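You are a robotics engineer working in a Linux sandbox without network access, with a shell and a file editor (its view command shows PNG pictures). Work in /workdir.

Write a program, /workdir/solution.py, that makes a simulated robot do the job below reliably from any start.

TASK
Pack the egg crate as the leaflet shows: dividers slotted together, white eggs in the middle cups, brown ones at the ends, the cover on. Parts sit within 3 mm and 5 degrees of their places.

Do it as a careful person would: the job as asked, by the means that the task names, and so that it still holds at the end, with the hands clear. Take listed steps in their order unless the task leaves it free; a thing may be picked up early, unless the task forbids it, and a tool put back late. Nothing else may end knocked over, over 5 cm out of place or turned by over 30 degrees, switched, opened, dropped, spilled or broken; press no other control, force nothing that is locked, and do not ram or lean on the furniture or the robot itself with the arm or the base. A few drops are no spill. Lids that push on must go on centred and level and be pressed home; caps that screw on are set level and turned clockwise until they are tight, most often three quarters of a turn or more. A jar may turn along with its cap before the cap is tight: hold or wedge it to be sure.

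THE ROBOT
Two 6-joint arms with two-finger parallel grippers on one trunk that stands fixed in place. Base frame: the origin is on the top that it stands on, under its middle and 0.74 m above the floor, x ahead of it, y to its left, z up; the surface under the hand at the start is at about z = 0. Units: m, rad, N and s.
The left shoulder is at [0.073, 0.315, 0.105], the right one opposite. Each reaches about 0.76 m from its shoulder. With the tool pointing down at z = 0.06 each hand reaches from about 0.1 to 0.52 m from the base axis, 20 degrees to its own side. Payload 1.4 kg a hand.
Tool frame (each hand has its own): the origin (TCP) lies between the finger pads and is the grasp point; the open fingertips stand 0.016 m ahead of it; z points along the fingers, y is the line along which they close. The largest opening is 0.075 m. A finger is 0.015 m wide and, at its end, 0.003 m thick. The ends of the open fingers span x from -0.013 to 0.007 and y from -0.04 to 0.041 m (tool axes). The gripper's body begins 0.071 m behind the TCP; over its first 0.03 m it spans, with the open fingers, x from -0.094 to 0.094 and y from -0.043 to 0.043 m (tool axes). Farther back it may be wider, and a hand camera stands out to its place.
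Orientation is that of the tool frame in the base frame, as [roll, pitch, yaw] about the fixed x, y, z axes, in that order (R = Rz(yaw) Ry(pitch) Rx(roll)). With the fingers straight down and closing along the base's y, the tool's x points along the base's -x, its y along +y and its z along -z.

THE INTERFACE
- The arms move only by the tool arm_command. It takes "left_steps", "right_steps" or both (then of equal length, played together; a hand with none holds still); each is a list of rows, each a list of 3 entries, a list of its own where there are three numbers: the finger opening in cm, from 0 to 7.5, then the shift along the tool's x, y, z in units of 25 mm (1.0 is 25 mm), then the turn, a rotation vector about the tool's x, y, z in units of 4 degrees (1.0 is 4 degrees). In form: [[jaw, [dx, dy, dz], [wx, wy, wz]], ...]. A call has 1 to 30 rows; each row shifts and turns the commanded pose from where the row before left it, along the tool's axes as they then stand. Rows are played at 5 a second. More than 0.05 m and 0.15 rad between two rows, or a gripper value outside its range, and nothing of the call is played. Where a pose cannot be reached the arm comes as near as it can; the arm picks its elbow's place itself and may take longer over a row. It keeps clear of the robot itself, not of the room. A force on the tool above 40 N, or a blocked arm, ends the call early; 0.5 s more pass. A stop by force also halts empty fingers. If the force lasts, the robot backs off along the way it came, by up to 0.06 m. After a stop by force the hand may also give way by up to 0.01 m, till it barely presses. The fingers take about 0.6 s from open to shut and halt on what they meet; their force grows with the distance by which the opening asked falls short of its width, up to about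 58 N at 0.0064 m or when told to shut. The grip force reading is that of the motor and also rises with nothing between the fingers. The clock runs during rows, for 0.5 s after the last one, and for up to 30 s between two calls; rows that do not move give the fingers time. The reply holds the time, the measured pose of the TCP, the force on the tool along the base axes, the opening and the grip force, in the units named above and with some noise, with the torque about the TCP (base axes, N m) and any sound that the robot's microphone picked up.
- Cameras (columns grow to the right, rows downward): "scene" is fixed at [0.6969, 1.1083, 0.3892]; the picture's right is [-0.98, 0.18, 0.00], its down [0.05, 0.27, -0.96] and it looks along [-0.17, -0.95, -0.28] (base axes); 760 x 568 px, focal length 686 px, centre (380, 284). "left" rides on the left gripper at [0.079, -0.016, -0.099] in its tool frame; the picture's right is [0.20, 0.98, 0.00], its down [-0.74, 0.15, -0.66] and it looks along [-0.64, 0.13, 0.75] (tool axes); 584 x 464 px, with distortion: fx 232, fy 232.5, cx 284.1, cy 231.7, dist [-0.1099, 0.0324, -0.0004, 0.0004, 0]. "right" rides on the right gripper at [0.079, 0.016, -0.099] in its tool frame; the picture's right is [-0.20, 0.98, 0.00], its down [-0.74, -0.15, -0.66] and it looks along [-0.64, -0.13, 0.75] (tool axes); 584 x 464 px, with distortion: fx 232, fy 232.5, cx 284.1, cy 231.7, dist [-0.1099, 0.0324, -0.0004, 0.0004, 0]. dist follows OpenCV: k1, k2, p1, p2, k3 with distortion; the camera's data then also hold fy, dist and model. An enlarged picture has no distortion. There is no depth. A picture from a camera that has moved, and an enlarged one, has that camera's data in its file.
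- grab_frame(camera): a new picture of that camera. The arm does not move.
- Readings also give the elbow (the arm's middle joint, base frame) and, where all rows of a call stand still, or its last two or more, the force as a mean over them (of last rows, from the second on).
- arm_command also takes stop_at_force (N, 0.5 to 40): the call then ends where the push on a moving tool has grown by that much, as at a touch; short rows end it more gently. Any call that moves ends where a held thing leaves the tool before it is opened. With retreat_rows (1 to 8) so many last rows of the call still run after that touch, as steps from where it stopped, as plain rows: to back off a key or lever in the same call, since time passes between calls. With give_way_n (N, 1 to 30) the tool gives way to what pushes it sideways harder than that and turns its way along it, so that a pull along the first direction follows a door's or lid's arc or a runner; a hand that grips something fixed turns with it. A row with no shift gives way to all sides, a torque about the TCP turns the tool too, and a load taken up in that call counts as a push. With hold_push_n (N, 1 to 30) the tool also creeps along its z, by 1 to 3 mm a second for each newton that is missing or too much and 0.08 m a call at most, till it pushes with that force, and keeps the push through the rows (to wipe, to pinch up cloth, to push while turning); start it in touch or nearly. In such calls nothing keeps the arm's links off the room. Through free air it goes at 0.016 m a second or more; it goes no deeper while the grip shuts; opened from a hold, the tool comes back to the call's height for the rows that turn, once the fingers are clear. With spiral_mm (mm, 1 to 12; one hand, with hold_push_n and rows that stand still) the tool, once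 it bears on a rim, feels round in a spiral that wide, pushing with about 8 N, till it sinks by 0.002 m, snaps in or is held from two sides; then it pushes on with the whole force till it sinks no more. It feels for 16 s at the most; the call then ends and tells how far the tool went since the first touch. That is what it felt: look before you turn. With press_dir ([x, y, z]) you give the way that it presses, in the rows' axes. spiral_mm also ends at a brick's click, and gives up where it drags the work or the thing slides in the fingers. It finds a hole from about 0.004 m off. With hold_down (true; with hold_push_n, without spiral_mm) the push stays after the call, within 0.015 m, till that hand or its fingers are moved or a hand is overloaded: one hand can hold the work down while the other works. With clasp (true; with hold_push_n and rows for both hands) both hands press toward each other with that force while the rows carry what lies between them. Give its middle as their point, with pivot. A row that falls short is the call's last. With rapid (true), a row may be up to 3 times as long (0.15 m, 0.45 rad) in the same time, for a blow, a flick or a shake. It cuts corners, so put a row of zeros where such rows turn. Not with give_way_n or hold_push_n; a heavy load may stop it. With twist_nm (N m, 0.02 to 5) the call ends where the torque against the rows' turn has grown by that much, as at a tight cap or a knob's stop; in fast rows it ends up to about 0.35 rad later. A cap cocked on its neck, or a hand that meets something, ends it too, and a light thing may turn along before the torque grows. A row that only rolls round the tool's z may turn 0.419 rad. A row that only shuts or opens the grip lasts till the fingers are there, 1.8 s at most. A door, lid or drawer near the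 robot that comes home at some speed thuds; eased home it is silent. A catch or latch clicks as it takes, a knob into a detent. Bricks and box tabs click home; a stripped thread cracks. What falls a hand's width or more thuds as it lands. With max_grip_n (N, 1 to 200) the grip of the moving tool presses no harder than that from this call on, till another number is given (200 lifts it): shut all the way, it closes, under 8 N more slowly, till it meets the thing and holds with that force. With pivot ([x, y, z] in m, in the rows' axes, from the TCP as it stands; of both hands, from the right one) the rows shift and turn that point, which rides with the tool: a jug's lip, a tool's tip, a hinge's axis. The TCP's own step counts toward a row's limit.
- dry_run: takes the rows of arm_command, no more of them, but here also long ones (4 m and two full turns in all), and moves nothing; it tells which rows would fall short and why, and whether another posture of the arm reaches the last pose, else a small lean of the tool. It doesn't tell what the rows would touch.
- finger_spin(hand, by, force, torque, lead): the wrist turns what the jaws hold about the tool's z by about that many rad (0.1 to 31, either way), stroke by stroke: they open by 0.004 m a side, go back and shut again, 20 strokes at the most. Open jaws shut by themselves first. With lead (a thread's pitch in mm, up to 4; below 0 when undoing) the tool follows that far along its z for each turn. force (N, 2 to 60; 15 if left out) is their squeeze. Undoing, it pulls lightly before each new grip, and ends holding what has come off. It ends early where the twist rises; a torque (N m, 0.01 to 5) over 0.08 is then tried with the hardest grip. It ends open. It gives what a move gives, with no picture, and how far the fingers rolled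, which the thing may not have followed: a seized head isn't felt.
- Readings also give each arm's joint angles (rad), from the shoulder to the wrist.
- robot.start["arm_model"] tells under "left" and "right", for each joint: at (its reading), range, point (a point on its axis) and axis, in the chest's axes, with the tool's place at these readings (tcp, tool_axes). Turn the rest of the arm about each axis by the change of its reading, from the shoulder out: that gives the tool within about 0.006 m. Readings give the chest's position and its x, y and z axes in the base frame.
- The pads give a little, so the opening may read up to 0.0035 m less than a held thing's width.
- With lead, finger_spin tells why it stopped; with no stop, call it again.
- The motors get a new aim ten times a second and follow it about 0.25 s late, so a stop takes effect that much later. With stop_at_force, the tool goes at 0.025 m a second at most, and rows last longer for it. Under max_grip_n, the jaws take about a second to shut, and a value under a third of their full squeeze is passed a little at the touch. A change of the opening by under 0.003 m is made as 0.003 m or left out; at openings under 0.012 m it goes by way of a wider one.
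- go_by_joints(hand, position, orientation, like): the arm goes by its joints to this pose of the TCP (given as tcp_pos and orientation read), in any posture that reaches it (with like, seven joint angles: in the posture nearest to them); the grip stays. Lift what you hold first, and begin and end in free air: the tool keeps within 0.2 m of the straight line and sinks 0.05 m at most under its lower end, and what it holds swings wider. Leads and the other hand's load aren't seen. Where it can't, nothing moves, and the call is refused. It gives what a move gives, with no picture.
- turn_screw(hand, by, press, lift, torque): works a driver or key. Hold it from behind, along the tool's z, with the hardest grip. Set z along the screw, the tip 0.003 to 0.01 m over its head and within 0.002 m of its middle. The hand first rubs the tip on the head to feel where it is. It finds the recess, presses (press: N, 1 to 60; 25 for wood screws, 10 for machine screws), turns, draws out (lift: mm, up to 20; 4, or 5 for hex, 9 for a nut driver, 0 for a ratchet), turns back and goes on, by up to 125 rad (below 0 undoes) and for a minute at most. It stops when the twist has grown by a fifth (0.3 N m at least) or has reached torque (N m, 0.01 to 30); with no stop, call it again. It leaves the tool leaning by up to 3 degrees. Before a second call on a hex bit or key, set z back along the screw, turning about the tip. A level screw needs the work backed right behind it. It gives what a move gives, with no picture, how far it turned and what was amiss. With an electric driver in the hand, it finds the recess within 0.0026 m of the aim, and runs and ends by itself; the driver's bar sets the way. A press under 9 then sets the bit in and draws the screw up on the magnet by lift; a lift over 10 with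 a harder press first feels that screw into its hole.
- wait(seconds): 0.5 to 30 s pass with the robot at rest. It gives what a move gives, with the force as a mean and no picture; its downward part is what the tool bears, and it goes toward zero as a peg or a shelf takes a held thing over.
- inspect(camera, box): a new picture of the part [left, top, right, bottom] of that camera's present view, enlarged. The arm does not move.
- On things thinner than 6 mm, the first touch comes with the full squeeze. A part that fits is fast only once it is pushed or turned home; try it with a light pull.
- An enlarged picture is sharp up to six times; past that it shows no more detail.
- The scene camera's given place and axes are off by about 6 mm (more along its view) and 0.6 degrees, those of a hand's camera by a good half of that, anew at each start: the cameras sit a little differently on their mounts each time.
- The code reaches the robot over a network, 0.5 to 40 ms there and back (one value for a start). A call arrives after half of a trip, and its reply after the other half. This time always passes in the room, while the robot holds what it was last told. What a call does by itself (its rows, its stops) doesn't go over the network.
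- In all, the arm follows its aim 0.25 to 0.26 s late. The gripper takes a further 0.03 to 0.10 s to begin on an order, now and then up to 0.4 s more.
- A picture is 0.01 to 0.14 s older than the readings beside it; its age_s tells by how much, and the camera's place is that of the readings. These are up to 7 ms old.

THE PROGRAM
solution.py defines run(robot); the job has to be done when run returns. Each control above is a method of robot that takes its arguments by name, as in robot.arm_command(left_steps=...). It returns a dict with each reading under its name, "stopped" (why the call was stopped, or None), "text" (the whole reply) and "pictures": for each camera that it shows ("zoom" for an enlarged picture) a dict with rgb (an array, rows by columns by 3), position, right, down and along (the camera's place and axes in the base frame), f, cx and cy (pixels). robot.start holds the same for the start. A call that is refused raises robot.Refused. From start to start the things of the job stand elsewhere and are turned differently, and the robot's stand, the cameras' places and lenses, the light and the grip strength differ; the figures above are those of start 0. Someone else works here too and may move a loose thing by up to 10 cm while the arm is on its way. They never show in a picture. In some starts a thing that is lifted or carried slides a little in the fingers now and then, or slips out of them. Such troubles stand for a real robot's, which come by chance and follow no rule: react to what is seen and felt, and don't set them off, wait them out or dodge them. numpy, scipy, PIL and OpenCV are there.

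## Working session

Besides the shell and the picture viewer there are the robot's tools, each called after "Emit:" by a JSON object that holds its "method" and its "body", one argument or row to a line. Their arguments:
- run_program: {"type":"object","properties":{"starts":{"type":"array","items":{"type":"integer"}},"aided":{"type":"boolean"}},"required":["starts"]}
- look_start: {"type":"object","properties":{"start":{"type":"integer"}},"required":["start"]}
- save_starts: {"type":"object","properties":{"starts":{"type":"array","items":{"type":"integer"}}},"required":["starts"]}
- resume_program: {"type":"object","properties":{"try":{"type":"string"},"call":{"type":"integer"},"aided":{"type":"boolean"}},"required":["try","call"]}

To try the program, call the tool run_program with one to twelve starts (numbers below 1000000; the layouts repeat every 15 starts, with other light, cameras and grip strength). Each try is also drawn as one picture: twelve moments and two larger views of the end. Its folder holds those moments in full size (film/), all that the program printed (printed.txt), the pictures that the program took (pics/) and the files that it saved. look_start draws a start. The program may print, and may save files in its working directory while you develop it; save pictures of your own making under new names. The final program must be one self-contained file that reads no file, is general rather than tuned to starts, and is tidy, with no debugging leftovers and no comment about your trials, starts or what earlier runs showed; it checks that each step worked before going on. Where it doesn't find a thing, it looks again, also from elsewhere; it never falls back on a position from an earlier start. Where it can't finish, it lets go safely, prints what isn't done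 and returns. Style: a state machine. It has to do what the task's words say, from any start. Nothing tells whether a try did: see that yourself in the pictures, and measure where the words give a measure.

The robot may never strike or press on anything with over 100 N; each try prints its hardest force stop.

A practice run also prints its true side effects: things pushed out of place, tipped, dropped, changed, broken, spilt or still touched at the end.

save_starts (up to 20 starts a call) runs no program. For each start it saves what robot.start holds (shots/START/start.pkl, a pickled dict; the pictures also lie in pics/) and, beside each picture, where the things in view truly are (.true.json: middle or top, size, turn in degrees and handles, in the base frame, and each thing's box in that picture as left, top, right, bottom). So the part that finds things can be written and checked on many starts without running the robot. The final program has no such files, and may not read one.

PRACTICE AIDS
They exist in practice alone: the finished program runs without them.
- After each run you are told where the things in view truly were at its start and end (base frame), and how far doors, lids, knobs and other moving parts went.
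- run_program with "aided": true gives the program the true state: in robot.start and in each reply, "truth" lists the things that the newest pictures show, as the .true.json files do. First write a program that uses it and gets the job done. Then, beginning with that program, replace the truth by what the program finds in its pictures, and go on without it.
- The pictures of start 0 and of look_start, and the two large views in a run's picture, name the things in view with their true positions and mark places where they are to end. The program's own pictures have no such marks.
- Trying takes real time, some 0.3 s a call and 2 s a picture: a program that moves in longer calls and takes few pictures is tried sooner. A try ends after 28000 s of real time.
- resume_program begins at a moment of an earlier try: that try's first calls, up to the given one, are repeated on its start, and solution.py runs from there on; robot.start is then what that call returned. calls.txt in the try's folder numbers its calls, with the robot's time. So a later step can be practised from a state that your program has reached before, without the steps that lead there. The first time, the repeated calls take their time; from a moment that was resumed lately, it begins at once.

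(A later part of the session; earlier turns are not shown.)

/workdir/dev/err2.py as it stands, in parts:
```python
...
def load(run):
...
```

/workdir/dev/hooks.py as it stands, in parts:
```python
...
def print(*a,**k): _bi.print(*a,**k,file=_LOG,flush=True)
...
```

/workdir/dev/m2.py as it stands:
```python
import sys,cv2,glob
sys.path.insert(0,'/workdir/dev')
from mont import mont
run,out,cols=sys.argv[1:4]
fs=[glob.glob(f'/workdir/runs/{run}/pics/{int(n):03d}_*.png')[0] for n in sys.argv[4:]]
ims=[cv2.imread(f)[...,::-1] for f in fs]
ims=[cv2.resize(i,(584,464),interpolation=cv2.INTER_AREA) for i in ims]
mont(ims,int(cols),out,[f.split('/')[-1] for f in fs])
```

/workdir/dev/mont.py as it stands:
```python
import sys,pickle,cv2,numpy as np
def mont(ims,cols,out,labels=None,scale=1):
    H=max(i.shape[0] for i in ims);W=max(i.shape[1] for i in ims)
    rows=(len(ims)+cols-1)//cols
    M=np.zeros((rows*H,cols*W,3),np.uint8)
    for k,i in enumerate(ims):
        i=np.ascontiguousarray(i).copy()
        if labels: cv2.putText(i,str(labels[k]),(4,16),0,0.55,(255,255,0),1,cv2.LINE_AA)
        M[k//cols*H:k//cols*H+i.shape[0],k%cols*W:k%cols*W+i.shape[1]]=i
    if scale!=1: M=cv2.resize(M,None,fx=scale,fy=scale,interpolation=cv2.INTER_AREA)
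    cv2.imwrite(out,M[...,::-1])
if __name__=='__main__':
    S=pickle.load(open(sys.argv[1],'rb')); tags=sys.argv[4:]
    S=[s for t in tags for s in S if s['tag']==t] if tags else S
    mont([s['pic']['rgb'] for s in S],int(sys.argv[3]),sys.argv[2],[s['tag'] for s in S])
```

View /tmp/a.png

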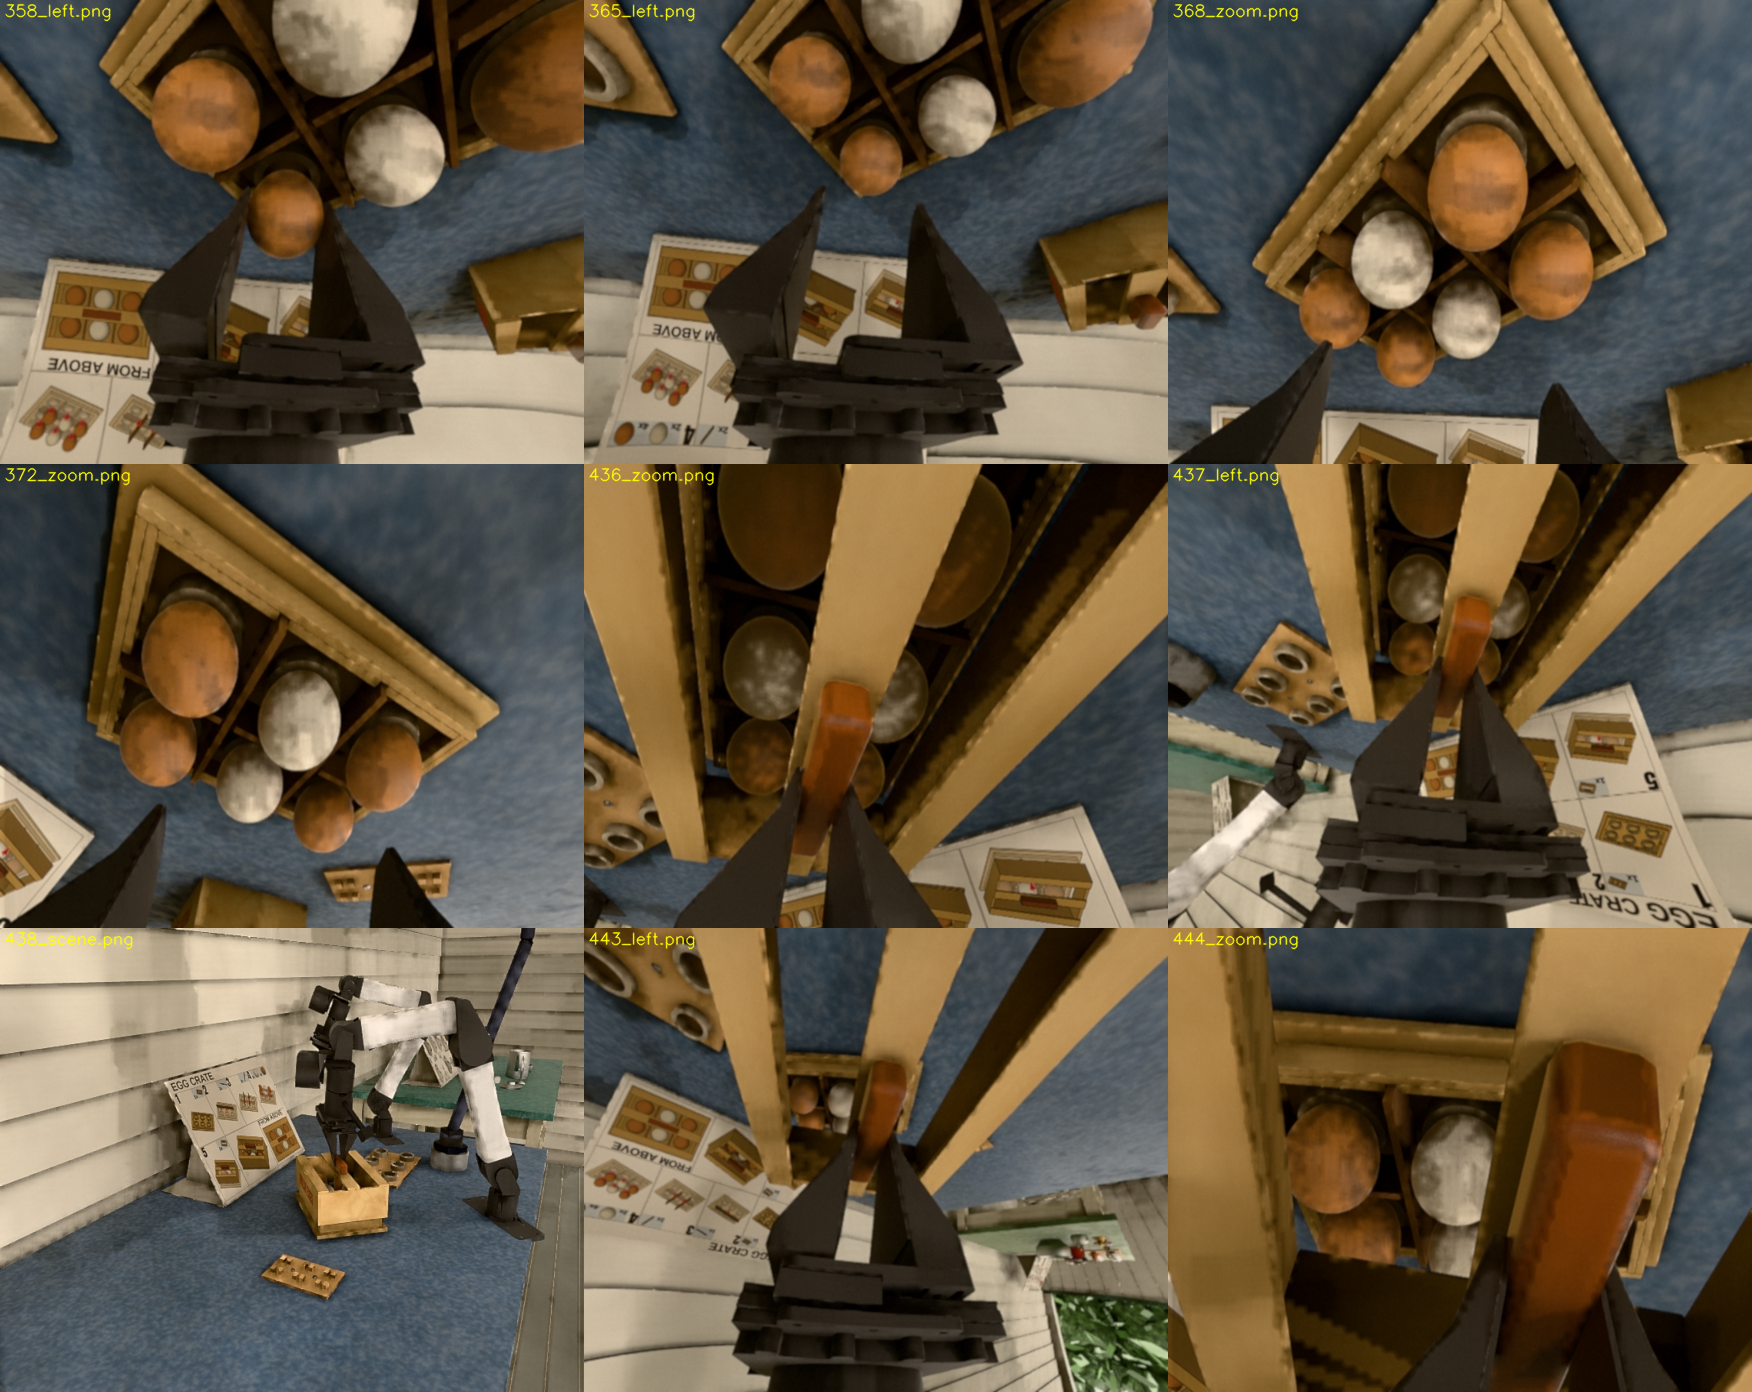

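```bash
cd /workdir; python3 dev/m2.py 071_start92 /tmp/a.png 3 424 427 430 431 435 447 450 451 455 463; python3 - <<'E'
import json
for n in ('427_left','431_left','435_left','437_left','443_left','447_left','451_left','455_left'):
    d=json.load(open(f'/workdir/runs/071_start92/pics/{n}.json'))
    print(n,d.get('position'),d.get('along'))
E
```

```text
427_left [0.3789, 0.2965, 0.2599] [0.1169, -0.8187, -0.5623]
431_left [0.3825, 0.2962, 0.257] [0.0972, -0.8311, -0.5475]
435_left [0.4036, 0.2859, 0.2036] [0.0294, -0.7995, -0.5999]
437_left [0.4036, 0.2859, 0.2036] [0.0293, -0.7995, -0.5999]
443_left [0.1204, 0.2671, 0.2753] [0.8594, -0.0934, -0.5026]
447_left [0.3783, 0.2967, 0.2561] [0.114, -0.8227, -0.5571]
451_left [0.3838, 0.2956, 0.259] [0.1068, -0.8302, -0.5472]
455_left [0.4027, 0.2892, 0.204] [0.0344, -0.8056, -0.5914]
```

View /tmp/a.png

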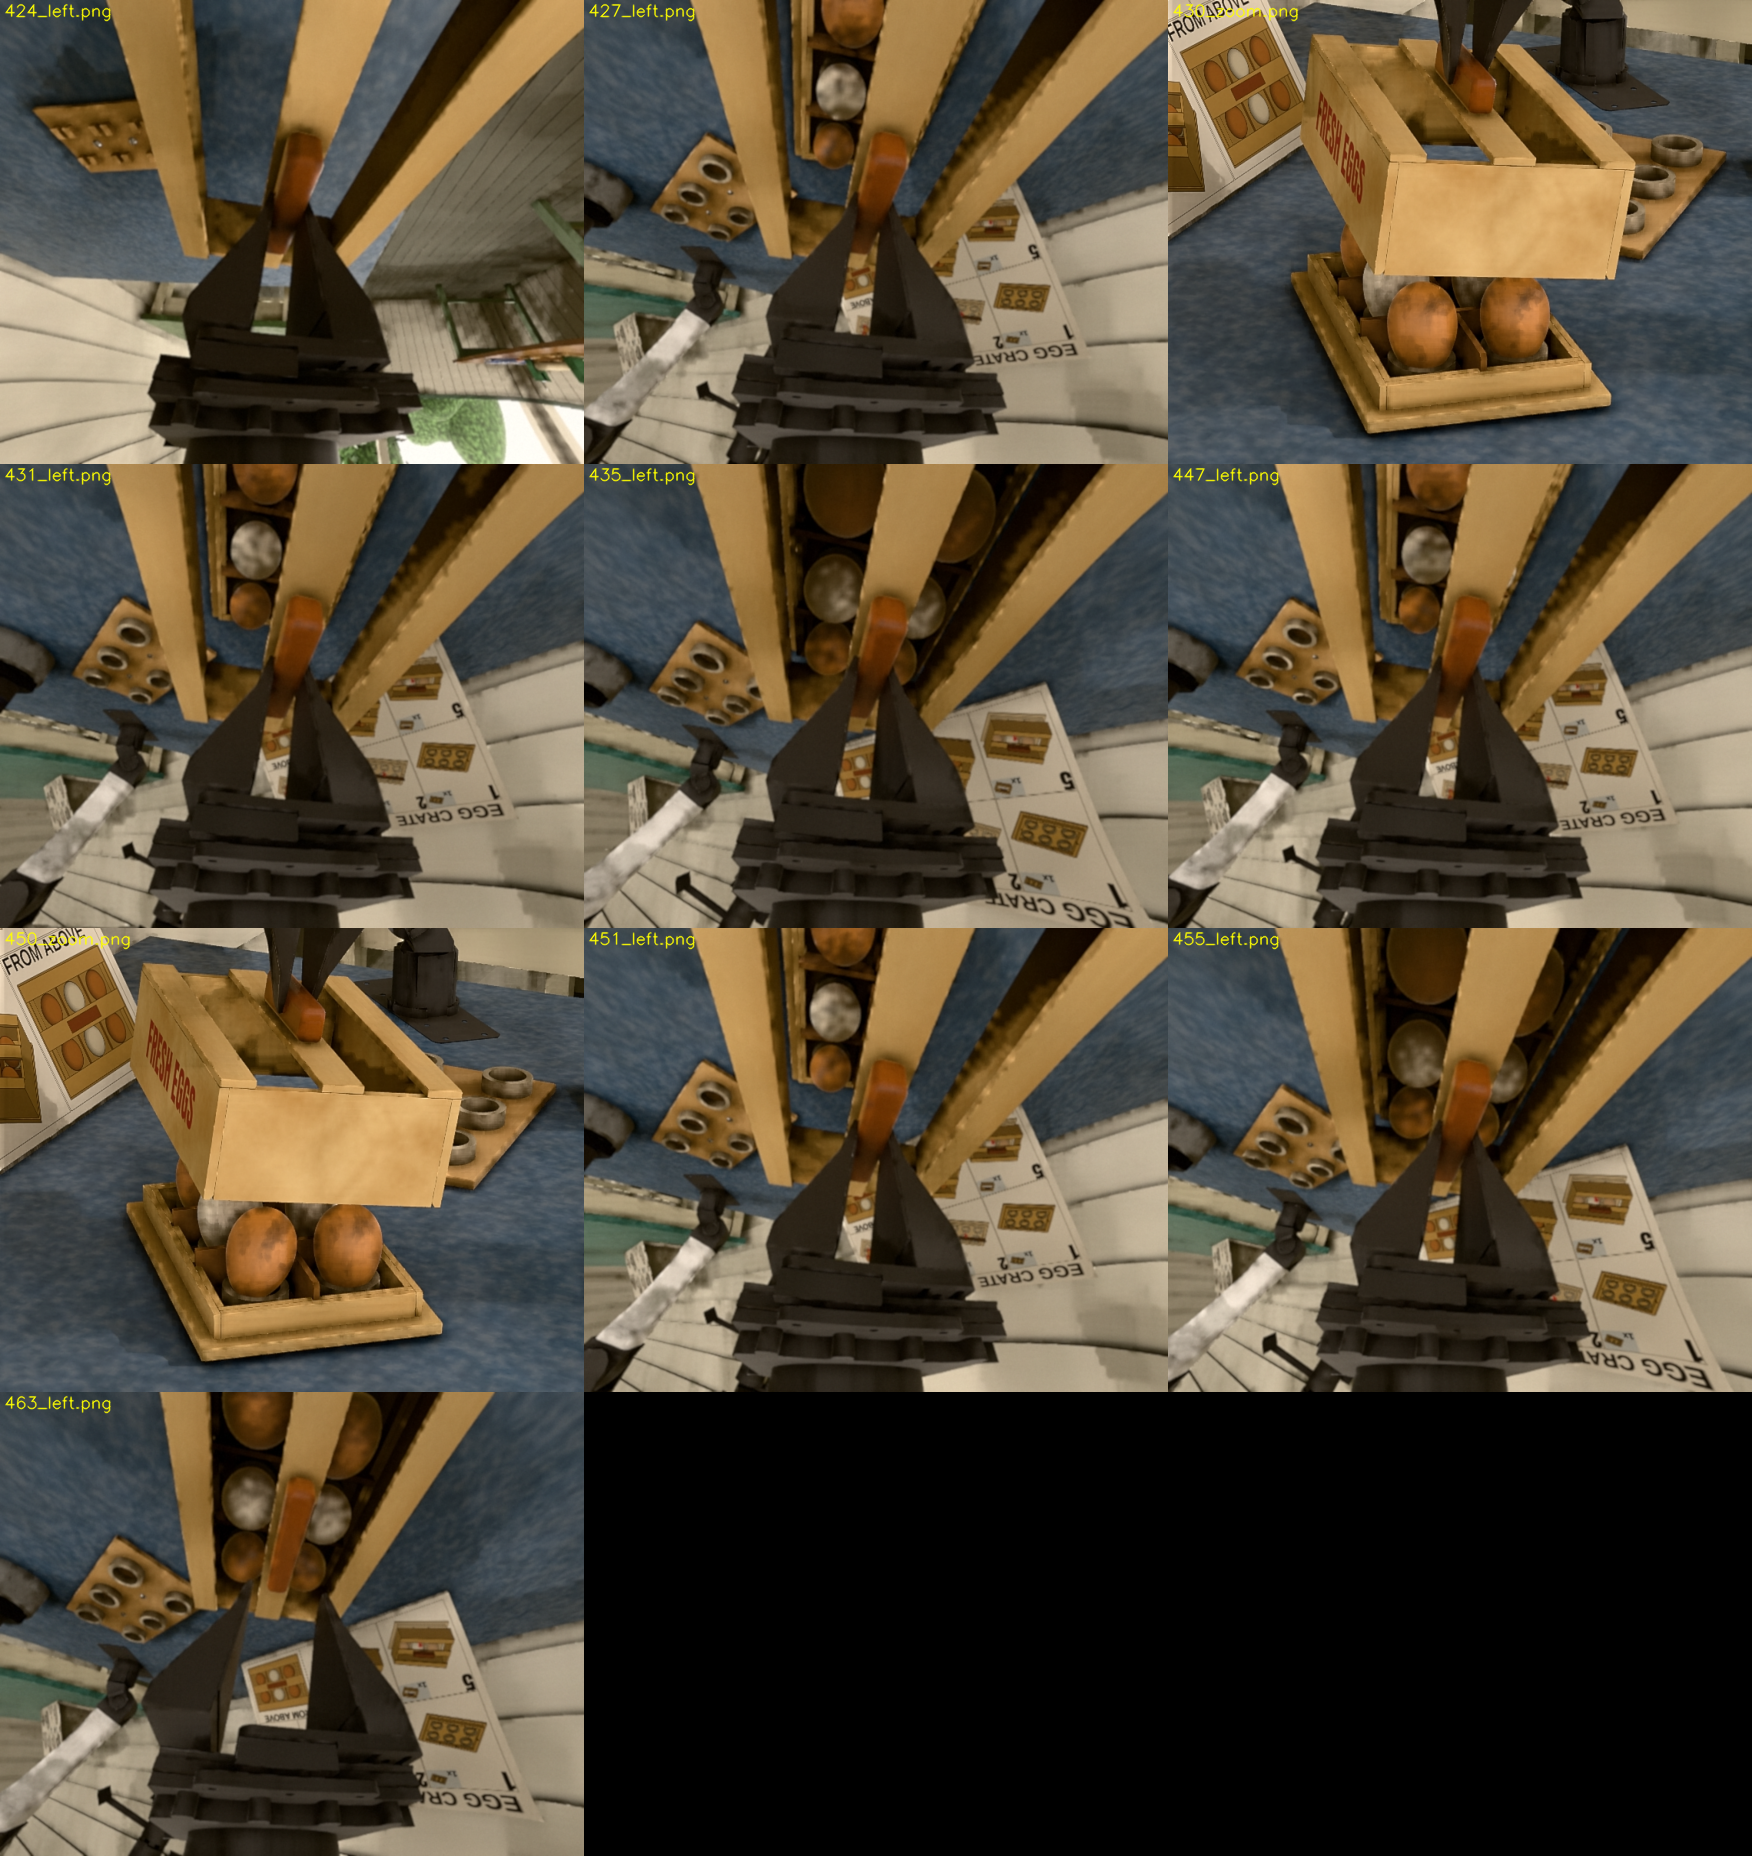

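```bash
cd /workdir; cat src/10_survey.py src/12_scout.py
```

```text
# ---------------------------------------------------------------- the survey

BALL = EggShape(BROWN, 24 * MM, 24 * MM, 0.0)
PERCHES = mm(*itertools.product(range(-114, 115, 6), range(-72, 73, 6), [37]))
PUSHED, MISREAD = resting(12 * MM, 6 * DEG), spread(8 * MM, 2 * DEG)
LEANING, BOUNCES = spread(mm(15, 15, 10), 8 * DEG), mm((0, 0), (45, 0), (-45, 0), (0, 45), (0, -45))
# How a divider may stand in or on its slot, along its own axes.
ASKEW = spread(mm(4, 0.7, 5), degrees(3, 4, 0.7))
# The share of its edges that must show for a thing to count as found.
PROOF = {"leaflet": 0.7, "cover": 0.55, "crate": 0.6, "board": 0.5, "rack": 0.55}


def proof(thing):
    return PROOF[thing.name] - 0.1 * thing.fallen


def along_ray(view, point, share):
    """Doubt about a point's distance from the camera."""
    ray = np.r_[point - view.eye, 0, 0, 0] * share
    return np.outer(ray, ray)


def in_sight(eye, point, bodies):
    return cast_all(bodies, eye, unit(point - eye)[None])[0][0] > np.linalg.norm(point - eye)


class Stance:
    """A guess at how an egg rests, with the support that the views so far give it. On the table it stands
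    or lies; `perched` on the board or the crate it may point any way."""

    def __init__(self, T, perched, doubt=spread(4 * MM, 14 * DEG), support=0.0):
        self.T, self.perched, self.doubt, self.support = T, perched, doubt, support

    @staticmethod
    def all_at(point, perched):
        tilts = ((0, 1), (35, 6), (70, 8), (105, 8), (140, 6), (175, 1)) if perched else ((0, 1), (84, 8))
        return [Stance(pose(turn(Z * 2 * math.pi * k / count) @ turn(Y * tilt * DEG), point), perched)
                for tilt, count in tilts for k in range(count)]

    @property
    def merit(self):
        tilt = angle(self.T[:3, 2], Z)
        if self.perched:
            return self.support - 0.03 * tilt - 0.25 * max(0, tilt - 100 * DEG)
        return self.support - 0.5 * max(0, min(tilt, abs(tilt - 90 * DEG) - 15 * DEG))

    def refined(self, view, shape, others, stray=2 * MM):
        """The guess after this view; on the table, set down along the line of sight."""
        doubt = self.doubt + spread([stray, stray, 2 * MM], 2 * DEG) + along_ray(view, self.T[:3, 3], 0.03)
        fit = search_pose(view, Body(shape, self.T), doubt, others)
        if fit.info is None:
            return self
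        axis, point = fit.T[:3, 2], fit.T[:3, 3]
        R = turn(Z * math.atan2(axis[1], axis[0])) @ turn(Y * angle(axis, Z))
        if not self.perched:
            point = view.on_level(view.project(point), -shape.support(-R[2:])[0] @ R[2])
        tilt_doubt = np.linalg.inv(np.linalg.inv(doubt) + fit.info / 9)[3:, 3:]
        doubt = block_diag(np.diag(mm(4, 4, 4 if self.perched else 1) ** 2), tilt_doubt)
        return Stance(pose(R, point), self.perched, doubt, self.support + fit.support)


class Survey:
    """Finds the things in whatever views it is given. `strays` are eggs that have been seen from one side only."""

    def __init__(self, world):
        self.world, self.strays = world, set()

    def missing(self):
        world = self.world
        names = [thing.name for thing in world.things if not thing.found and thing.name not in EGGS]
        return names + [kind for kind, count in EGG_COUNT.items() for _ in range(count - len(world.named(kind)))]

    def eggs_missing(self):
        return any(name in EGGS for name in self.missing())

    def take_in(self, view):
        world = self.world
        if view.camera is not world.scene and view.camera.arm.load is None:
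            world.observe(view, view.camera.arm)
        if world.cover.fallen and not world.cover.found and not self.find_fallen(view, world.cover):
            return
        for thing in reversed(world.large):
            if thing.known and thing.holder is Table:
                self.follow(view, thing)
        tones = Tones(view, world.occluders(view))
        for thing in world.large:
            if not thing.found and self.find(tones, thing):
                view.T = view.camera.T
                tones = Tones(view, world.occluders(view))
        if world.board.known and world.named("egg"):
            self.count_eggs(tones)
        for holder in (world.crate, world.rack):
            if holder.known and set(DIVIDERS) & set(self.missing()):
                self.count_dividers(view.camera, holder)
        view.T = view.camera.T
        if self.eggs_missing() and not world.named("egg"):
            self.find_perched(view)
        if len(world.named(*EGGS)) < sum(EGG_COUNT.values()):
            self.find_strays(Tones(view, world.occluders(view)))
        if not self.eggs_missing():
            world.things = [thing for thing in world.things if thing.name != "egg"]

    # ---- the large things

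    def follow(self, view, thing, dim=False):
        """Keeps up with a large thing, and tells whether it shows. A loose one counts as missing once it is
        seen not to be there. Less of it has to show where it is `dim`, in the shadow of the hand."""
        world, least = self.world, proof(thing) - (0.3 if dim else 0.1)
        if thing is world.crate and world.covered():
            return world.observe(view, thing, least) or None
        if thing in (world.board, world.rack):
            return world.observe(view, thing, least, None if dim or view.camera is world.scene else MISREAD)
        seen = world.observe(view, thing, least, PUSHED)
        if seen is False:
            doubt = world.chart.doubt(thing, view.camera) + PUSHED
            seen = thing.found = self.confirm(view.camera, thing, thing.T, doubt)
        return seen

    def find(self, tones, thing):
        world, view = self.world, tones.view
        shape, others = world.whole(thing), world.occluders(view)
        two_sided = thing is world.leaflet or thing is not world.board and world.contents(thing)
        azimuths = tuple((np.arange(30 if two_sided else 15) + 0.5) * 12 * DEG)
        fits = []
        for _, T in likely_poses(tones, shape, self.level(thing), azimuths, 15 * MM, 0.3)[:4]:
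            if thing is world.crate and two_sided and T[:3, 0] @ thing.T[:3, 0] < 0:
                T = T @ flat(0, 0, math.pi)
            doubt = spread(mm(10, 10, 3), degrees(1.5, 1.5, 6)) + along_ray(view, T[:3, 3], 0.05)
            fits.append(search_pose(view, Body(shape, T), doubt, others))
            if fits[-1].support > 0.8 and thing is not world.rack:
                break
        fits = [fit for fit in fits if fit.support > PROOF[thing.name] - 0.15 and fit.count > 100]
        for fit in sorted(fits, key=lambda fit: -fit.support)[:2]:
            doubt = spread(2 * MM, 1.5 * DEG) + along_ray(view, fit.T[:3, 3], 0.02)
            if self.confirm(view.camera, thing, fit.T, doubt):
                return True
        return False

    def find_fallen(self, view, thing):
        """Looks for a thing about where it fell, and wherever else its outline shows. It may lean on something."""
        others, azimuths = self.world.occluders(view), tuple((np.arange(15) + 0.5) * 12 * DEG)
        starts = [flat(*(thing.at[:2] + aside), yaw_of(thing.T)) for aside in BOUNCES]
        starts += [T for _, T in likely_poses(Tones(view, others), thing.shape, 0.0, azimuths, 15 * MM, 0.3)[:4]]
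        fits = [search_pose(view, Body(thing.shape, shifted(T, Z * 10 * MM)), LEANING, others) for T in starts]
        best = max(fits, key=lambda fit: fit.count * fit.support)
        doubt = spread(2 * MM, 1.5 * DEG) + along_ray(view, best.T[:3, 3], 0.02)
        return best.support > proof(thing) - 0.1 and self.confirm(view.camera, thing, best.T, doubt)

    def level(self, thing):
        return CRATE_FEET if thing is self.world.crate else 0.0

    def confirm(self, camera, thing, T, doubt):
        """Looks for a large thing about pose T in an enlarged view, and enters it if it is there."""
        world = self.world
        body = Body(world.whole(thing), T)
        view = world.picture(camera, body)
        others = world.occluders(view, thing, *world.contents(thing))
        fit = search_pose(view, body, doubt, others)
        if thing is world.rack:
            flipped = search_pose(view, Body(body.shape, T @ flat(0, 0, math.pi)), doubt, others)
            fit = max(fit, flipped, key=lambda fit: fit.support)
        else:
            fit = world.fit_alone(view, thing, fit.T, doubt, others)
        if fit.support < proof(thing) or fit.count < 100 or angle(fit.T[:3, 2], Z) > (45 if thing.fallen else 8) * DEG:
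            return False
        if thing.fallen:
            thing.put(Table, fit.T, spread(0.1, 20 * DEG))
        else:
            thing.put(Table, flat(*fit.T[:2, 3], yaw_of(fit.T), self.level(thing)), resting(0.1, 20 * DEG))
        world.accept(view, thing, fit)
        return True

    def count_dividers(self, camera, holder):
        """Looks for lost dividers in the free slots of the crate or the rack."""
        world = self.world
        view = world.picture(camera, Body(world.whole(holder), holder.T), 60 * MM)
        for slot in world.slots + world.goals if world.observe(view, holder, 0.4) else ():
            lost = [thing for thing in world.things if thing.name == slot.kind in DIVIDERS and not thing.found]
            if lost and slot.holder is holder and not world.occupant(slot):
                fit = search_pose(view, Body(lost[0].shape, slot.T), turned(ASKEW, slot.T), world.occluders(view))
                if fit.support > 0.55 and fit.count > 80:
                    lost[0].put(holder, inv(holder.T) @ fit.T, spread(1.5 * MM, 1 * DEG), slot)

    # ---- the eggs

    def count_eggs(self, tones):
        """Settles what is in those cups of the board that show well."""
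        world, board = self.world, self.world.board
        cups = [stand_in.place for stand_in in world.named("egg")]
        if not any(tones.view.inside(tones.view.project(cup.T[:3, 3]), 20) for cup in cups):
            return
        view = world.picture(tones.view.camera, Body(world.whole(board), board.T), 30 * MM)
        if not world.observe(view, board, 0.4):
            return
        for cup in sorted(cups, key=lambda cup: np.linalg.norm(cup.T[:3, 3] - view.eye)):
            stand_in, middle = world.occupant(cup), cup.T[:3, 3]
            others = world.occluders(view, stand_in)
            if not view.inside(view.project(middle), 20) or not in_sight(view.eye, middle + Z * 6 * MM, others):
                continue
            colour, sure = egg_colour(view, middle, tones.table, others)
            fit = search_pose(view, Body(SHAPES[colour], cup.T), spread(1 * MM, 3 * DEG), others)
            full = sure and fit.support > 0.55 and fit.count > 22 and colour in self.missing()
            if full or fit.support < 0.3 and fit.expected >= 30:
                world.things.remove(stand_in)
            if full:
                world.seat(world.add(colour), cup, cup.offset)

    def find_strays(self, tones):
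        taken = []
        for _, T in likely_poses(tones, BALL, 24 * MM, (math.pi,), 6 * MM, 0.45)[:4]:
            point = T[:3, 3]
            kind = egg_colour(tones.view, point, tones.table)[0]
            if kind in self.missing() and all(np.linalg.norm(point - other) > 40 * MM for other in taken):
                taken.append(point)
                self.confirm_egg(tones.view.camera, kind, point, Table)

    def find_perched(self, view):
        """Looks for lost eggs anywhere on the board and the crate."""
        world = self.world
        for holder, kind in itertools.product((world.board, world.crate), EGG_COUNT):
            if holder.known and kind in self.missing():
                tones = Tones(view, world.occluders(view, world.board, world.crate))
                points = apply(holder.T, PERCHES)
                discs = points[:, None] + np.cross(unit(points - view.eye)[:, None], unit(DRAWS[:50, :3])) * 19 * MM
                scores = tones.shell(kind, discs).mean(1)
                if scores.max() > 0.4:
                    self.confirm_egg(view.camera, kind, points[scores.argmax()], holder)

    def confirm_egg(self, camera, kind, point, holder):
        """Looks for an egg about a point in an enlarged view, and enters it if it is there."""
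        world = self.world
        view = world.picture(camera, Body(BALL, pose(p=point)))
        others = world.occluders(view)
        guesses = [guess.refined(view, SHAPES[kind], others) for guess in Stance.all_at(point, holder is not Table)]
        best = max(guesses, key=lambda guess: guess.merit)
        if best.support > 0.6:
            egg = world.add(kind)
            egg.put(holder, inv(holder.T) @ best.T, turned(best.doubt + spread(mm(5, 5, 0), 3 * DEG), inv(holder.T)))
            self.strays.add(egg)


# ---------------------------------------------------------------- going to look

# Arms and headings (in degrees) from which the table is looked over.
LOOKOUTS = ((0, -15), (0, -65), (1, 60), (0, 35), (1, 5), (1, 110), (1, -50), (0, 85), (0, -110))
# A point beyond the open fingers that the hand's camera sees well.
BEFORE_THE_HAND = mm(-15, 0, 133)
ELBOW_ROOM = 60 * MM


class Scout:
    """Takes the hands to where they work, or to where their cameras see what is needed."""

    def __init__(self, world, survey):
        self.world, self.survey = world, survey

    def aloft(self, arm, heading, tilt, back=0.45):
        """The tool's pose high over the arm's base, looking toward a heading; None if there is no room for it."""
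        posture = np.array([heading, -back, math.pi - tilt - CRANK - 1.42 + back, 1.42, 0, 0])
        tool = arm.true_for(forward_kinematics(posture, arm.side)[0])
        return tool if arm.clearance(tool[None], WIDEST, self.world.standing(arm.load))[0] > 25 * MM else None

    def raise_arm(self, arm, heading=None, tilt=20 * DEG):
        """Brings the hand aloft; tells whether it could."""
        heading = inverse_kinematics(arm.read, arm.side)[0] if heading is None else heading
        tool = self.aloft(arm, heading, tilt if self.world.leaflet.known else max(tilt, 35 * DEG))
        return tool is not None and arm.travel(tool, self.world.obstacles(arm))

    def reach(self, arm, goal):
        """Takes a hand to a pose, the other arm making room if it has to; tells whether there was a way."""
        world, other = self.world, self.world.other(arm)
        tools = np.array([shifted(goal, Z * height) for height in (ELBOW_ROOM, -ELBOW_ROOM / 2)])

        def room(tool):
            bodies = other.bodies(ARM_SPACING, tool)
            return arm.clearance(tools, WIDEST, bodies, arm.load_points(), 2 * ELBOW_ROOM, table=False).min()

        if room(other.T) >= ELBOW_ROOM and arm.travel(goal, world.obstacles(arm)):
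            return True
        aside = [self.aloft(other, other.side * heading * DEG, 20 * DEG, back)
                 for heading in range(-30, 136, 15) for back in (0.15, 0.3, 0.45)]
        aside = [tool for tool in aside if tool is not None]
        for tool in sorted(aside, key=lambda tool: 0.02 * distance_between(tool, other.T) - room(tool))[:4]:
            if other.travel(tool, world.obstacles(other)):
                break
        return arm.travel(goal, world.obstacles(arm))

    def views(self, first=None):
        """View after view of the table: from where the cameras are, from the lookouts and into the nooks."""
        world = self.world
        if first is not None:
            yield world.picture(first.camera)
        yield world.picture(world.scene)
        for tilt in (20, 42, 0):
            for index, heading in LOOKOUTS:
                arm = world.arms[index]
                if arm.at[2] < 0.2:
                    self.raise_arm(arm)
                if self.raise_arm(arm, (heading + tilt - 20) * DEG, tilt * DEG):
                    yield world.picture(arm.camera)
            for nook in self.nooks() if tilt == 20 and self.survey.eggs_missing() else ():
                yield from (world.picture(arm.camera) for arm in self.visit(None, nook, 1))

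    def nooks(self):
        """Points beside the large things, where an egg may have rolled to."""
        for thing in self.world.large:
            half = thing.shape.corners.max(0) + 8 * MM
            for side in ((0.5, -1), (-0.5, -1), (0, 1), (1, 0), (-1, 0)) if thing.known else ():
                yield apply(thing.T, np.r_[half[:2] * side, 8 * MM])

    def views_toward(self, thing):
        """Views of the table between a thing and the nearer arm."""
        world = self.world
        arm = min(world.arms, key=lambda arm: np.linalg.norm(thing.at - shoulder(arm.side)))
        toward = thing.at - shoulder(arm.side)
        for aside in (0, 35 * DEG * arm.side):
            if self.raise_arm(arm, math.atan2(toward[1], toward[0]) + aside, 8 * DEG):
                view = world.picture(arm.camera)
                for other in (world.crate, world.rack):
                    world.observe(view, other)
                yield view
        yield world.picture(world.scene)

    def visit(self, thing, middle, count):
        """Takes a hand in turn to so many places from which it sees a thing from different sides."""
        world, options, sides = self.world, [], []
        bodies = world.standing(thing, *world.contents(thing))
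        for arm, tilt in itertools.product((arm for arm in world.arms if not arm.load), degrees(25, 10, 40)):
            yaws = np.arange(24) * 15 * DEG
            tools = np.array([pose(down(yaw, tilt), middle) @ pose(p=-BEFORE_THE_HAND) for yaw in yaws])
            room = np.minimum(slack(arm.joints(tools)), 0.4)
            clear = arm.clearance(tools, WIDEST, [*world.standing(), PARKED[-arm.side]])
            for k in np.flatnonzero((room > 0.12) & (clear > 28 * MM)):
                if in_sight((tools[k] @ arm.camera.mount.value)[:3, 3], middle, bodies):
                    options.append((abs(tilt - 25 * DEG) - room[k] + 0.3 * (arm.side < 0), yaws[k], arm, tools[k]))
        while options and len(sides) < count:
            def cost(option):
                alike = [math.cos(option[1] - side) ** 2 for side in sides]
                return option[0] + 1.5 * (max(alike) if sides else -abs(math.sin(option[1] - usual)) / 2)

            usual = math.atan2(*np.mean([(math.sin(o[1]), math.cos(o[1])) for o in options], axis=0))
            _, yaw, arm, tool = options.pop(int(np.argmin([cost(option) for option in options])))
            arm.jaw = WIDEST
            if self.reach(arm, tool):
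                sides.append(yaw)
                yield arm
            else:
                options = [option for option in options if option[2] is not arm or math.cos(option[1] - yaw) < 0.8]

    def examine(self, egg):
        """Finds out from two sides how an egg rests, and in which cup if in any."""
        world, holder, views = self.world, egg.holder, 0
        guesses = Stance.all_at(egg.at, holder is not Table)
        for arm in self.visit(egg, egg.at, 2):
            if holder is not Table:
                self.survey.follow(world.picture(arm.camera), holder, dim=True)
            view, views = world.picture(arm.camera, Body(BALL, egg.T), 35 * MM), views + 1
            others, stray = world.occluders(view, egg), 9 * MM if holder is Table else 4 * MM
            for guess in guesses:
                guess.T = pose(guess.T[:3, :3], egg.at)
            guesses = [guess.refined(view, egg.shape, others, stray) for guess in guesses]
            best = max(guesses, key=lambda guess: guess.merit)
            egg.put(holder, inv(holder.T) @ best.T, turned(best.doubt + spread(mm(4, 4, 0), 2 * DEG), inv(holder.T)))
            if best.support < 0.45 * views:
                egg.found = False
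                raise Setback(f"the {egg.name} egg isn't where it was")
        self.survey.strays.discard(egg)
        for cup in world.cups + world.goals:
            if cup.holder is holder and cup.kind in EGGS and np.linalg.norm((cup.T[:3, 3] - egg.at)[:2]) < 14 * MM:
                axes = egg.offset[:3, :3]
                egg.put(holder, cup.offset @ leaning(axes), spread(1.5 * MM, 4 * DEG), cup)
```

```bash
cd /workdir; cat src/11_plan.py; sed -n 60,145p src/06_map.py
```

```text
# ---------------------------------------------------------------- choosing holds

class Handling:
    """One way to take a kind of thing. `holds` are tool poses in its frame, each with a cost; `turns` are
    the turns that leave the thing looking the same, and `leans` the angles in degrees at which it may be set down.
    In mm are given: its `width` between the fingers, their `opening` before the grip and at its `release`,
    the `lift` that frees it and the `least` room for the hand."""

    def __init__(self, holds, width, opening, release, lift, least=1, turns=2, leans=(0,), force=200):
        self.holds, self.costs = np.array([T for T, _ in holds]), np.array([cost for _, cost in holds])
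        self.turns = np.array([flat(0, 0, 2 * math.pi * k / turns) for k in range(turns)])
        self.width, self.opening, self.release, self.lift, self.least = mm(width, opening, release, lift, least)
        self.leans, self.force = leans, force

    def lift_for(self, place):
        return 85 * MM if place.kind == "cover" else self.lift


def pinch(tip, R):
    """The tool pose with these axes whose fingertips reach down to this point."""
    return pose(R, tip - R[:, 2] * TIP + Z * 6 * MM * abs(R[2, 0]))


def cradle(point, R):
    """The tool pose with these axes that has this point between the middles of its pads."""
    return pose(R, point - R @ mm(-3.5, 0, 8))


def egg_holds(cost):
    """Across the widest part of the shell, from above to well below it."""
    return [(cradle(mm(0, 0, 3.5), down(0, tilt)), cost) for tilt in np.arange(-90, 131, 10) * DEG]


def tilts(low, high):
    return np.arange(low, high + 1, 5) * DEG


BY_EDGE = Handling([(pinch(mm(x, 0, 13), down(0, tilt)), abs(x) / 125)
                    for tilt in tilts(-15, 45) for x in (0, -8, 8, -15, 15)],
                   width=4, opening=34, release=12, lift=55)
EGG_WAYS = dict(lift=55, turns=24, force=14)
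CUP_LEANS = (0, 15, -15, 30, -30, 45, -45)
BY_SHELL = Handling(egg_holds(0), width=43, opening=60, release=52, leans=CUP_LEANS, **EGG_WAYS)
BY_SHELL_TIGHTLY = Handling(egg_holds(1), width=43, opening=50, release=50, least=-4, leans=CUP_LEANS, **EGG_WAYS)
# A lying egg that has no room beside it is taken lengthwise and laid in a cup.
BY_TIPS = Handling([(cradle(np.zeros(3), np.column_stack([Y, s * Z, s * X])), 2) for s in (1, -1)],
                   width=57, opening=70, release=68, least=-3, leans=(84, -84), **EGG_WAYS)
BY_HANDLE = Handling([(pinch(mm(x, 0, 77), down(0, tilt)), abs(x) / 40)
                      for tilt in tilts(-20, 35) for x in (0, 8, -8)],
                     width=16, opening=44, release=40, lift=45)
BY_HANDLE_FROM_AFAR = Handling([(pinch(mm(x, 0, 78), down(0, tilt)), abs(x) / 40)
                                for tilt in tilts(0, 70) for x in (0, -8, -20)],
                               width=16, opening=44, release=40, lift=45)
BY_SLAT = Handling([(pinch(mm(x, 0, 58), down(0, tilt)), 0.6 + abs(x) / 60)
                    for tilt in tilts(0, 65) for x in (-50, -62, -74)],
                   width=26, opening=48, release=44, lift=40, least=3)
BY_END = Handling([(pinch(mm(x, y, 50), down(math.pi / 2, tilt)), 1.5)
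                   for tilt in tilts(0, 55) for x in (-101.5, 101.5) for y in (-34, -28, -22, 30, 38)],
                  width=6, opening=30, release=26, lift=40, least=3)
BY_SIDE = Handling([(pinch(mm(x, y, 56), down(0, tilt)), 1.8 + abs(x) / 100)
                    for tilt in tilts(0, 65) for x in (0, -25, -50) for y in (-63.5, 63.5)],
                   width=22, opening=44, release=40, lift=40, least=3)
# The first ways bring a thing to its goal; the others will do to bring it nearer.
HANDLINGS = {"long": [BY_EDGE], "short": [BY_EDGE],
             "white": [BY_SHELL, BY_SHELL_TIGHTLY, BY_TIPS], "brown": [BY_SHELL, BY_SHELL_TIGHTLY, BY_TIPS],
             "cover": [BY_HANDLE, BY_HANDLE_FROM_AFAR, BY_SLAT, BY_END, BY_SIDE]}
# Under this cost no other way is looked for.
EASY = 2.2


def leant(lean):
    """The pose on its place of a thing that leans by so many degrees."""
    return leaning(turn(Y * lean * DEG))


class Plan:
    """Which arm takes which thing by which hold, and in which place and pose it leaves it."""

    def __init__(self, cost, arm, thing, handling, hold, place, rest):
        self.cost, self.arm, self.thing, self.handling, self.hold = cost, arm, thing, handling, hold
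        self.origin, self.place, self.rest = thing.T, place, rest


def cheapest(plans):
    return min((plan for plan in plans if plan and np.isfinite(plan.cost)), key=lambda plan: plan.cost, default=None)


def likeness(tools, others, scale):
    """For each tool pose, about how many of the others lie within this scale of it."""
    miss = (tools[:, None] - np.reshape(others, (-1, 4, 4))) * (0.2, 0.2, 0.2, 1)
    return np.exp(-(miss ** 2).sum((2, 3)) / scale ** 2).sum(1)


class Planner:
    """Rates tool poses by the room that the joints and the hand have there."""

    def __init__(self, world):
        self.world, self.failed = world, []

    def rate(self, arm, tools, width, lift, bodies, least, enough=8 * MM, pivot=None):
        """The cost of coming down to each of these tool poses; infinite where it can't be done."""
        shape, tools = tools.shape[:-2], tools.reshape(-1, 4, 4)
        q = arm.joints(tools)
        cost, some = np.full(len(tools), np.inf), np.flatnonzero(slack(q) > 0.06)
        cost[some] = 2 * np.maximum(0, 0.45 - slack(q[some])) + 0.15 * np.abs(q[some, 4:]).sum(1)
        cost[some] += 3 * np.maximum(0, STRETCHED + 0.25 - q[some, 2])
        cost[some] += 0.6 * np.maximum(0, np.arccos(-tools[some, 2, 2].clip(-1, 1)) - 10 * DEG)
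        cost[some] += 0.4 * likeness(tools[some], self.failed, 60 * MM)
        cost[some] += np.interp(arm.own_room(tools[some], width), mm(40, 80), (2.5, 0))
        tight, bodies = np.zeros(len(tools)), [*bodies, PARKED[-arm.side]]
        for height in (0, 20 * MM, lift):
            if len(some):
                raised = arm.hovering(tools[some], height, pivot)
                clear = arm.clearance(raised, width, bodies, cap=enough + height / 2)
                tight[some] = np.maximum(tight[some], 1 - (clear - height / 4) / enough)
                cost[some] += 2 * likeness(raised, arm.refused, 50 * MM)
                fits = (clear > least) & (slack(arm.joints(raised)) > 0.03)
                cost[some[~fits]], some = np.inf, some[fits]
        if len(some):
            cost[some] -= 0.4 / MM * arm.clearance(tools[some], width, PLINTHS, cap=0.0, table=False)
        return (cost + tight).reshape(shape)

    def put_costs(self, arm, thing, handling, holds, place):
        """The cost of putting the thing in a place, for each of the holds and each of its turns."""
        tools, middle = place.T @ handling.turns @ holds[:, None], place.T[:3, 3]
        least, bodies = min(handling.least, 0.0) / 4 + 0.5 * MM, self.world.standing(thing)
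        cost = self.rate(arm, tools, handling.release, handling.lift_for(place), bodies, least, pivot=middle)
        return cost + np.linalg.norm(middle - shoulder(arm.side))

    def pick_costs(self, arm, thing, T, handling):
        """The cost of taking a thing at pose T, for each of the holds and each of its turns."""
        tools = T @ handling.turns @ handling.holds[:, None]
        bodies = self.world.standing(thing) + ([Body(thing.shape, T)] if thing is self.world.cover else [])
        askew = 4 * tools[..., 2, 1] ** 2
        return self.rate(arm, tools, handling.opening, handling.lift, bodies, handling.least) + askew

    def plan(self, thing, T, handlings, places, lean=np.eye(4)):
        """The cheapest way to take a thing from pose T to one of these places, each given with a cost."""
        plans = []
        for arm, handling in itertools.product(self.world.arms, handlings):
            pick = self.pick_costs(arm, thing, T, handling)
            some = np.flatnonzero(np.isfinite(pick).any(1))
            for place, extra in places if len(some) else ():
                put = self.put_costs(arm, thing, handling, lean @ handling.holds[some], place)
                total = handling.costs[some] + pick[some].min(1) + put.min(1) + extra
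                k = total.argmin()
                hold = handling.turns[pick[some[k]].argmin()] @ handling.holds[some[k]]
                rest = place.T @ handling.turns[put[k].argmin()] @ lean
                plans.append(Plan(total[k], arm, thing, handling, hold, place, rest))
        return cheapest(plans)

    def can_take(self, thing):
        return any(np.isfinite(self.pick_costs(arm, thing, thing.T, handling)).any()
                   for arm in self.world.arms for handling in HANDLINGS[thing.name])

    def direct(self, thing, goals, T=None):
        """A plan that takes a thing straight to one of its goals, or None."""
        for handling in HANDLINGS[thing.name][:2 if thing.name in EGGS else 1]:
            if plan := self.plan(thing, thing.T if T is None else T, [handling], goals):
                return plan

    def by_way_of(self, thing, rests, goals):
        """A plan that takes a thing to one of these rests from which it can go on to a goal, or None.
        Its cost is that of both moves."""
        plans, handlings = [], HANDLINGS[thing.name]
        for lean in dict.fromkeys(lean for handling in handlings for lean in handling.leans):
            able, left = [handling for handling in handlings if lean in handling.leans], rests
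            while plan := self.plan(thing, thing.T, able, left, leant(lean)):
                if onward := self.direct(thing, goals, plan.rest):
                    plan.cost += onward.cost + 0.5
                    plans.append(plan)
                    break
                left = [rest for rest in left if rest[0] is not plan.place]
        return cheapest(plans)

    def seat(self, arm, handling, places):
        """The best of these places for the load as it lies in the hand and the turn that it gets there, or None."""
        hold, options = inv(arm.load.offset), [(np.inf, None, None)]
        across = hold[:2, 0 if handling is BY_TIPS else 1]
        squared = flat(0, 0, math.atan2(*across) * (arm.load.name in EGGS))
        for n, lean in enumerate(map(leant, handling.leans)):
            for place, extra in places:
                costs = self.put_costs(arm, arm.load, handling, (lean @ squared @ hold)[None], place)[0]
                spin = handling.turns[costs.argmin()] @ lean @ squared
                options.append((costs.min() + extra + (n and 1.5 + n / 10), place, spin))
            cost, place, spin = min(options, key=lambda option: option[0])
            if cost < EASY:
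                break
        return (place, spin) if np.isfinite(cost) else None

    # ---- the cover, where it stands too far away

    def table_spots(self, views, count=40):
        """Places for the cover, each with a cost, that show as bare table and are in easy reach."""
        world, cover = self.world, self.world.cover
        grid = np.array([[(x, y, 0.0) for y in np.arange(-0.9, 1.1, 0.01)] for x in np.arange(0.1, 1.0, 0.01)])
        bare, bodies = np.zeros(grid.shape[:2], bool), world.standing(cover)
        for view in views:
            bare |= Tones(view, world.occluders(view)).bare(grid)
        bare = cv2.morphologyEx(bare.astype(np.uint8), cv2.MORPH_CLOSE, np.ones((3, 3))) > 0
        bare |= np.all(np.abs(apply(inv(cover.T), grid)) < mm(125, 95, 50), axis=-1) & (not cover.fallen)
        for body in bodies:
            bare &= body.distance(grid + Z * 4 * MM, 30 * MM) > 25 * MM
        middles = grid[::3, ::3][bare[::3, ::3]]
        spots = np.reshape([flat(x, y, yaw) for x, y, _ in middles for yaw in np.arange(12) * 15 * DEG], (-1, 4, 4))
        outline = np.array([(x, y, 0, 1) for x in np.linspace(-0.105, 0.105, 9) for y in np.linspace(-0.075, 0.075, 7)])
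        cells = np.round(((spots @ outline.T)[:, :2].swapaxes(1, 2) - grid[0, 0, :2]) / 0.01).astype(int)
        cells = np.clip(cells + 1, 0, bare.shape)
        spots = spots[np.pad(bare[:-1, :-1], 1)[cells[..., 0], cells[..., 1]].all(1)]
        tools = spots[:, None] @ BY_HANDLE.turns @ pinch(mm(0, 0, 115), down(0, 15 * DEG))
        ease = np.max([slack(arm.joints(tools)).max(1) for arm in world.arms], axis=0)
        costs = np.linalg.norm(spots[:, :3, 3] - cover.at, axis=1) + 3 * np.maximum(0, 0.4 - ease)
        chosen = []
        for k in np.argsort(costs):
            apart = (distance_between(spots[k], spots[i]) > 70 * MM for i in chosen)
            if ease[k] > 0.15 and len(chosen) < count and all(apart):
                chosen.append(k)
        return [(Place(Table, "spot", spots[k]), costs[k]) for k in chosen]

    def hook(self):
        """An arm, its tool's pose on the cover and a pull that draws the cover nearer."""
        world, cover, options = self.world, self.world.cover, []
        bodies = world.standing(cover)
        outline = apply(cover.T, cover.shape.points[cover.shape.points[:, 2] < 10 * MM])
        tips = apply(cover.T, [mm(x, s * y, z) for x in range(-80, 81, 20) for y in (18, 24, 32) for s in (-1, 1)
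                               for z in (59, 62, 65)])
        for arm, aside in itertools.product(world.arms, (0, 20 * DEG, -20 * DEG)):
            toward = unit(turn(Z * aside) @ (shoulder(arm.side) - cover.at) * (1, 1, 0))
            ways = [(tilt, roll) for tilt in tilts(20, 70) for roll in (0, -math.pi / 2, math.pi / 2)]
            axes = [down(math.atan2(-toward[1], -toward[0]), tilt) @ turn(Z * roll) for tilt, roll in ways]
            tools = np.array([[pose(R, tip - R[:, 2] * TIP) for R in axes] for tip in tips])
            cost = self.rate(arm, tools, 0.0, 40 * MM, bodies + [cover.body()], 0.0, enough=4 * MM)
            cost += [tilt + 0.1 * abs(roll) for tilt, roll in ways]
            cost += 8 * np.abs(np.cross(tips - cover.at, toward)[:, 2:]) + 120 * tips[:, 2:] + abs(aside)
            tools, cost = tools[np.isfinite(cost)], cost[np.isfinite(cost)]
            for length in mm(30, 50, 70) if len(tools) else ():
                if min(body.distance(outline + toward * length, 30 * MM).min() for body in bodies) < 12 * MM:
                    break
                catches = arm.clearance(pose(p=toward * 18 * MM) @ tools, 0.0, [cover.body()]) < 0
                at_end = self.rate(arm, pose(p=toward * length) @ tools, 0.0, 40 * MM, bodies, 6 * MM)
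                total = np.where(catches, cost, np.inf) + at_end
                options.append((total.min() - 15 * length, arm, inv(cover.T) @ tools[total.argmin()], toward * length))
        best = min(options, key=lambda option: option[0], default=[np.inf])
        if not np.isfinite(best[0]):
            raise Setback("the cover is out of reach")
        return best[1:]

class Table:
    """The frame of the things that stand by themselves."""
    T, estimates, known = np.eye(4), [], True


def resting(shift, yaw):
    """Doubt about a thing that stands flat."""
    return spread([shift, shift, 0.3 * MM], [0.1 * DEG, 0.1 * DEG, yaw])


class Place:
    """A slot, a cup or another seat on a holder, and the kind of thing that it takes."""

    def __init__(self, holder, kind, offset):
        self.holder, self.kind, self.offset = holder, kind, offset

    @property
    def T(self):
        return self.holder.T @ self.offset


class Thing:
    """A part of the scene. Its estimate is its pose on its `holder`: the table, another thing or a hand."""

    def __init__(self, chart, name):
        self.chart, self.name, self.holder, self.place = chart, name, Table, None
        self.found, self.fallen = False, False
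        self.estimate = chart.add(np.eye(4), np.eye(6))

    @property
    def shape(self):
        return SHAPES[self.name]

    @property
    def known(self):
        return self.found and self.holder.known

    @property
    def offset(self):
        return self.estimate.value

    @property
    def T(self):
        return self.holder.T @ self.offset

    @property
    def estimates(self):
        return [self.estimate, *self.holder.estimates]

    @property
    def at(self):
        return self.T[:3, 3]

    def body(self):
        return Body(self.shape, self.T)

    def put(self, holder, T, doubt, place=None):
        """Starts afresh from pose T on that holder, with the doubt along the holder's axes."""
        self.holder, self.estimate.value, self.place, self.found = holder, T, place, True
        self.chart.fade(self.estimate, 0, doubt)

    def lose(self):
        """It has slipped out of a hand; all that is known is where that was."""
        self.put(Table, self.T, np.eye(6))
        self.found, self.fallen = False, True

    def loosen(self, doubt):
        """Adds doubt given along the base axes."""
        self.chart.fade(self.estimate, 1, turned(doubt, self.holder.T[:3, :3].T))


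class SceneCamera:
    """The fixed camera, which sits a little off its given place."""

    def __init__(self, robot, chart):
        self.name, self.whole = "scene", View(robot.start["pictures"]["scene"])
        self.estimates = [chart.add(self.whole.T, turned(spread(mm(6, 6, 9), 0.6 * DEG), self.whole.T))]

    @property
    def T(self):
        return self.estimates[0].value

    def took(self, view):
        view.camera, view.T = self, self.T
        return view
```

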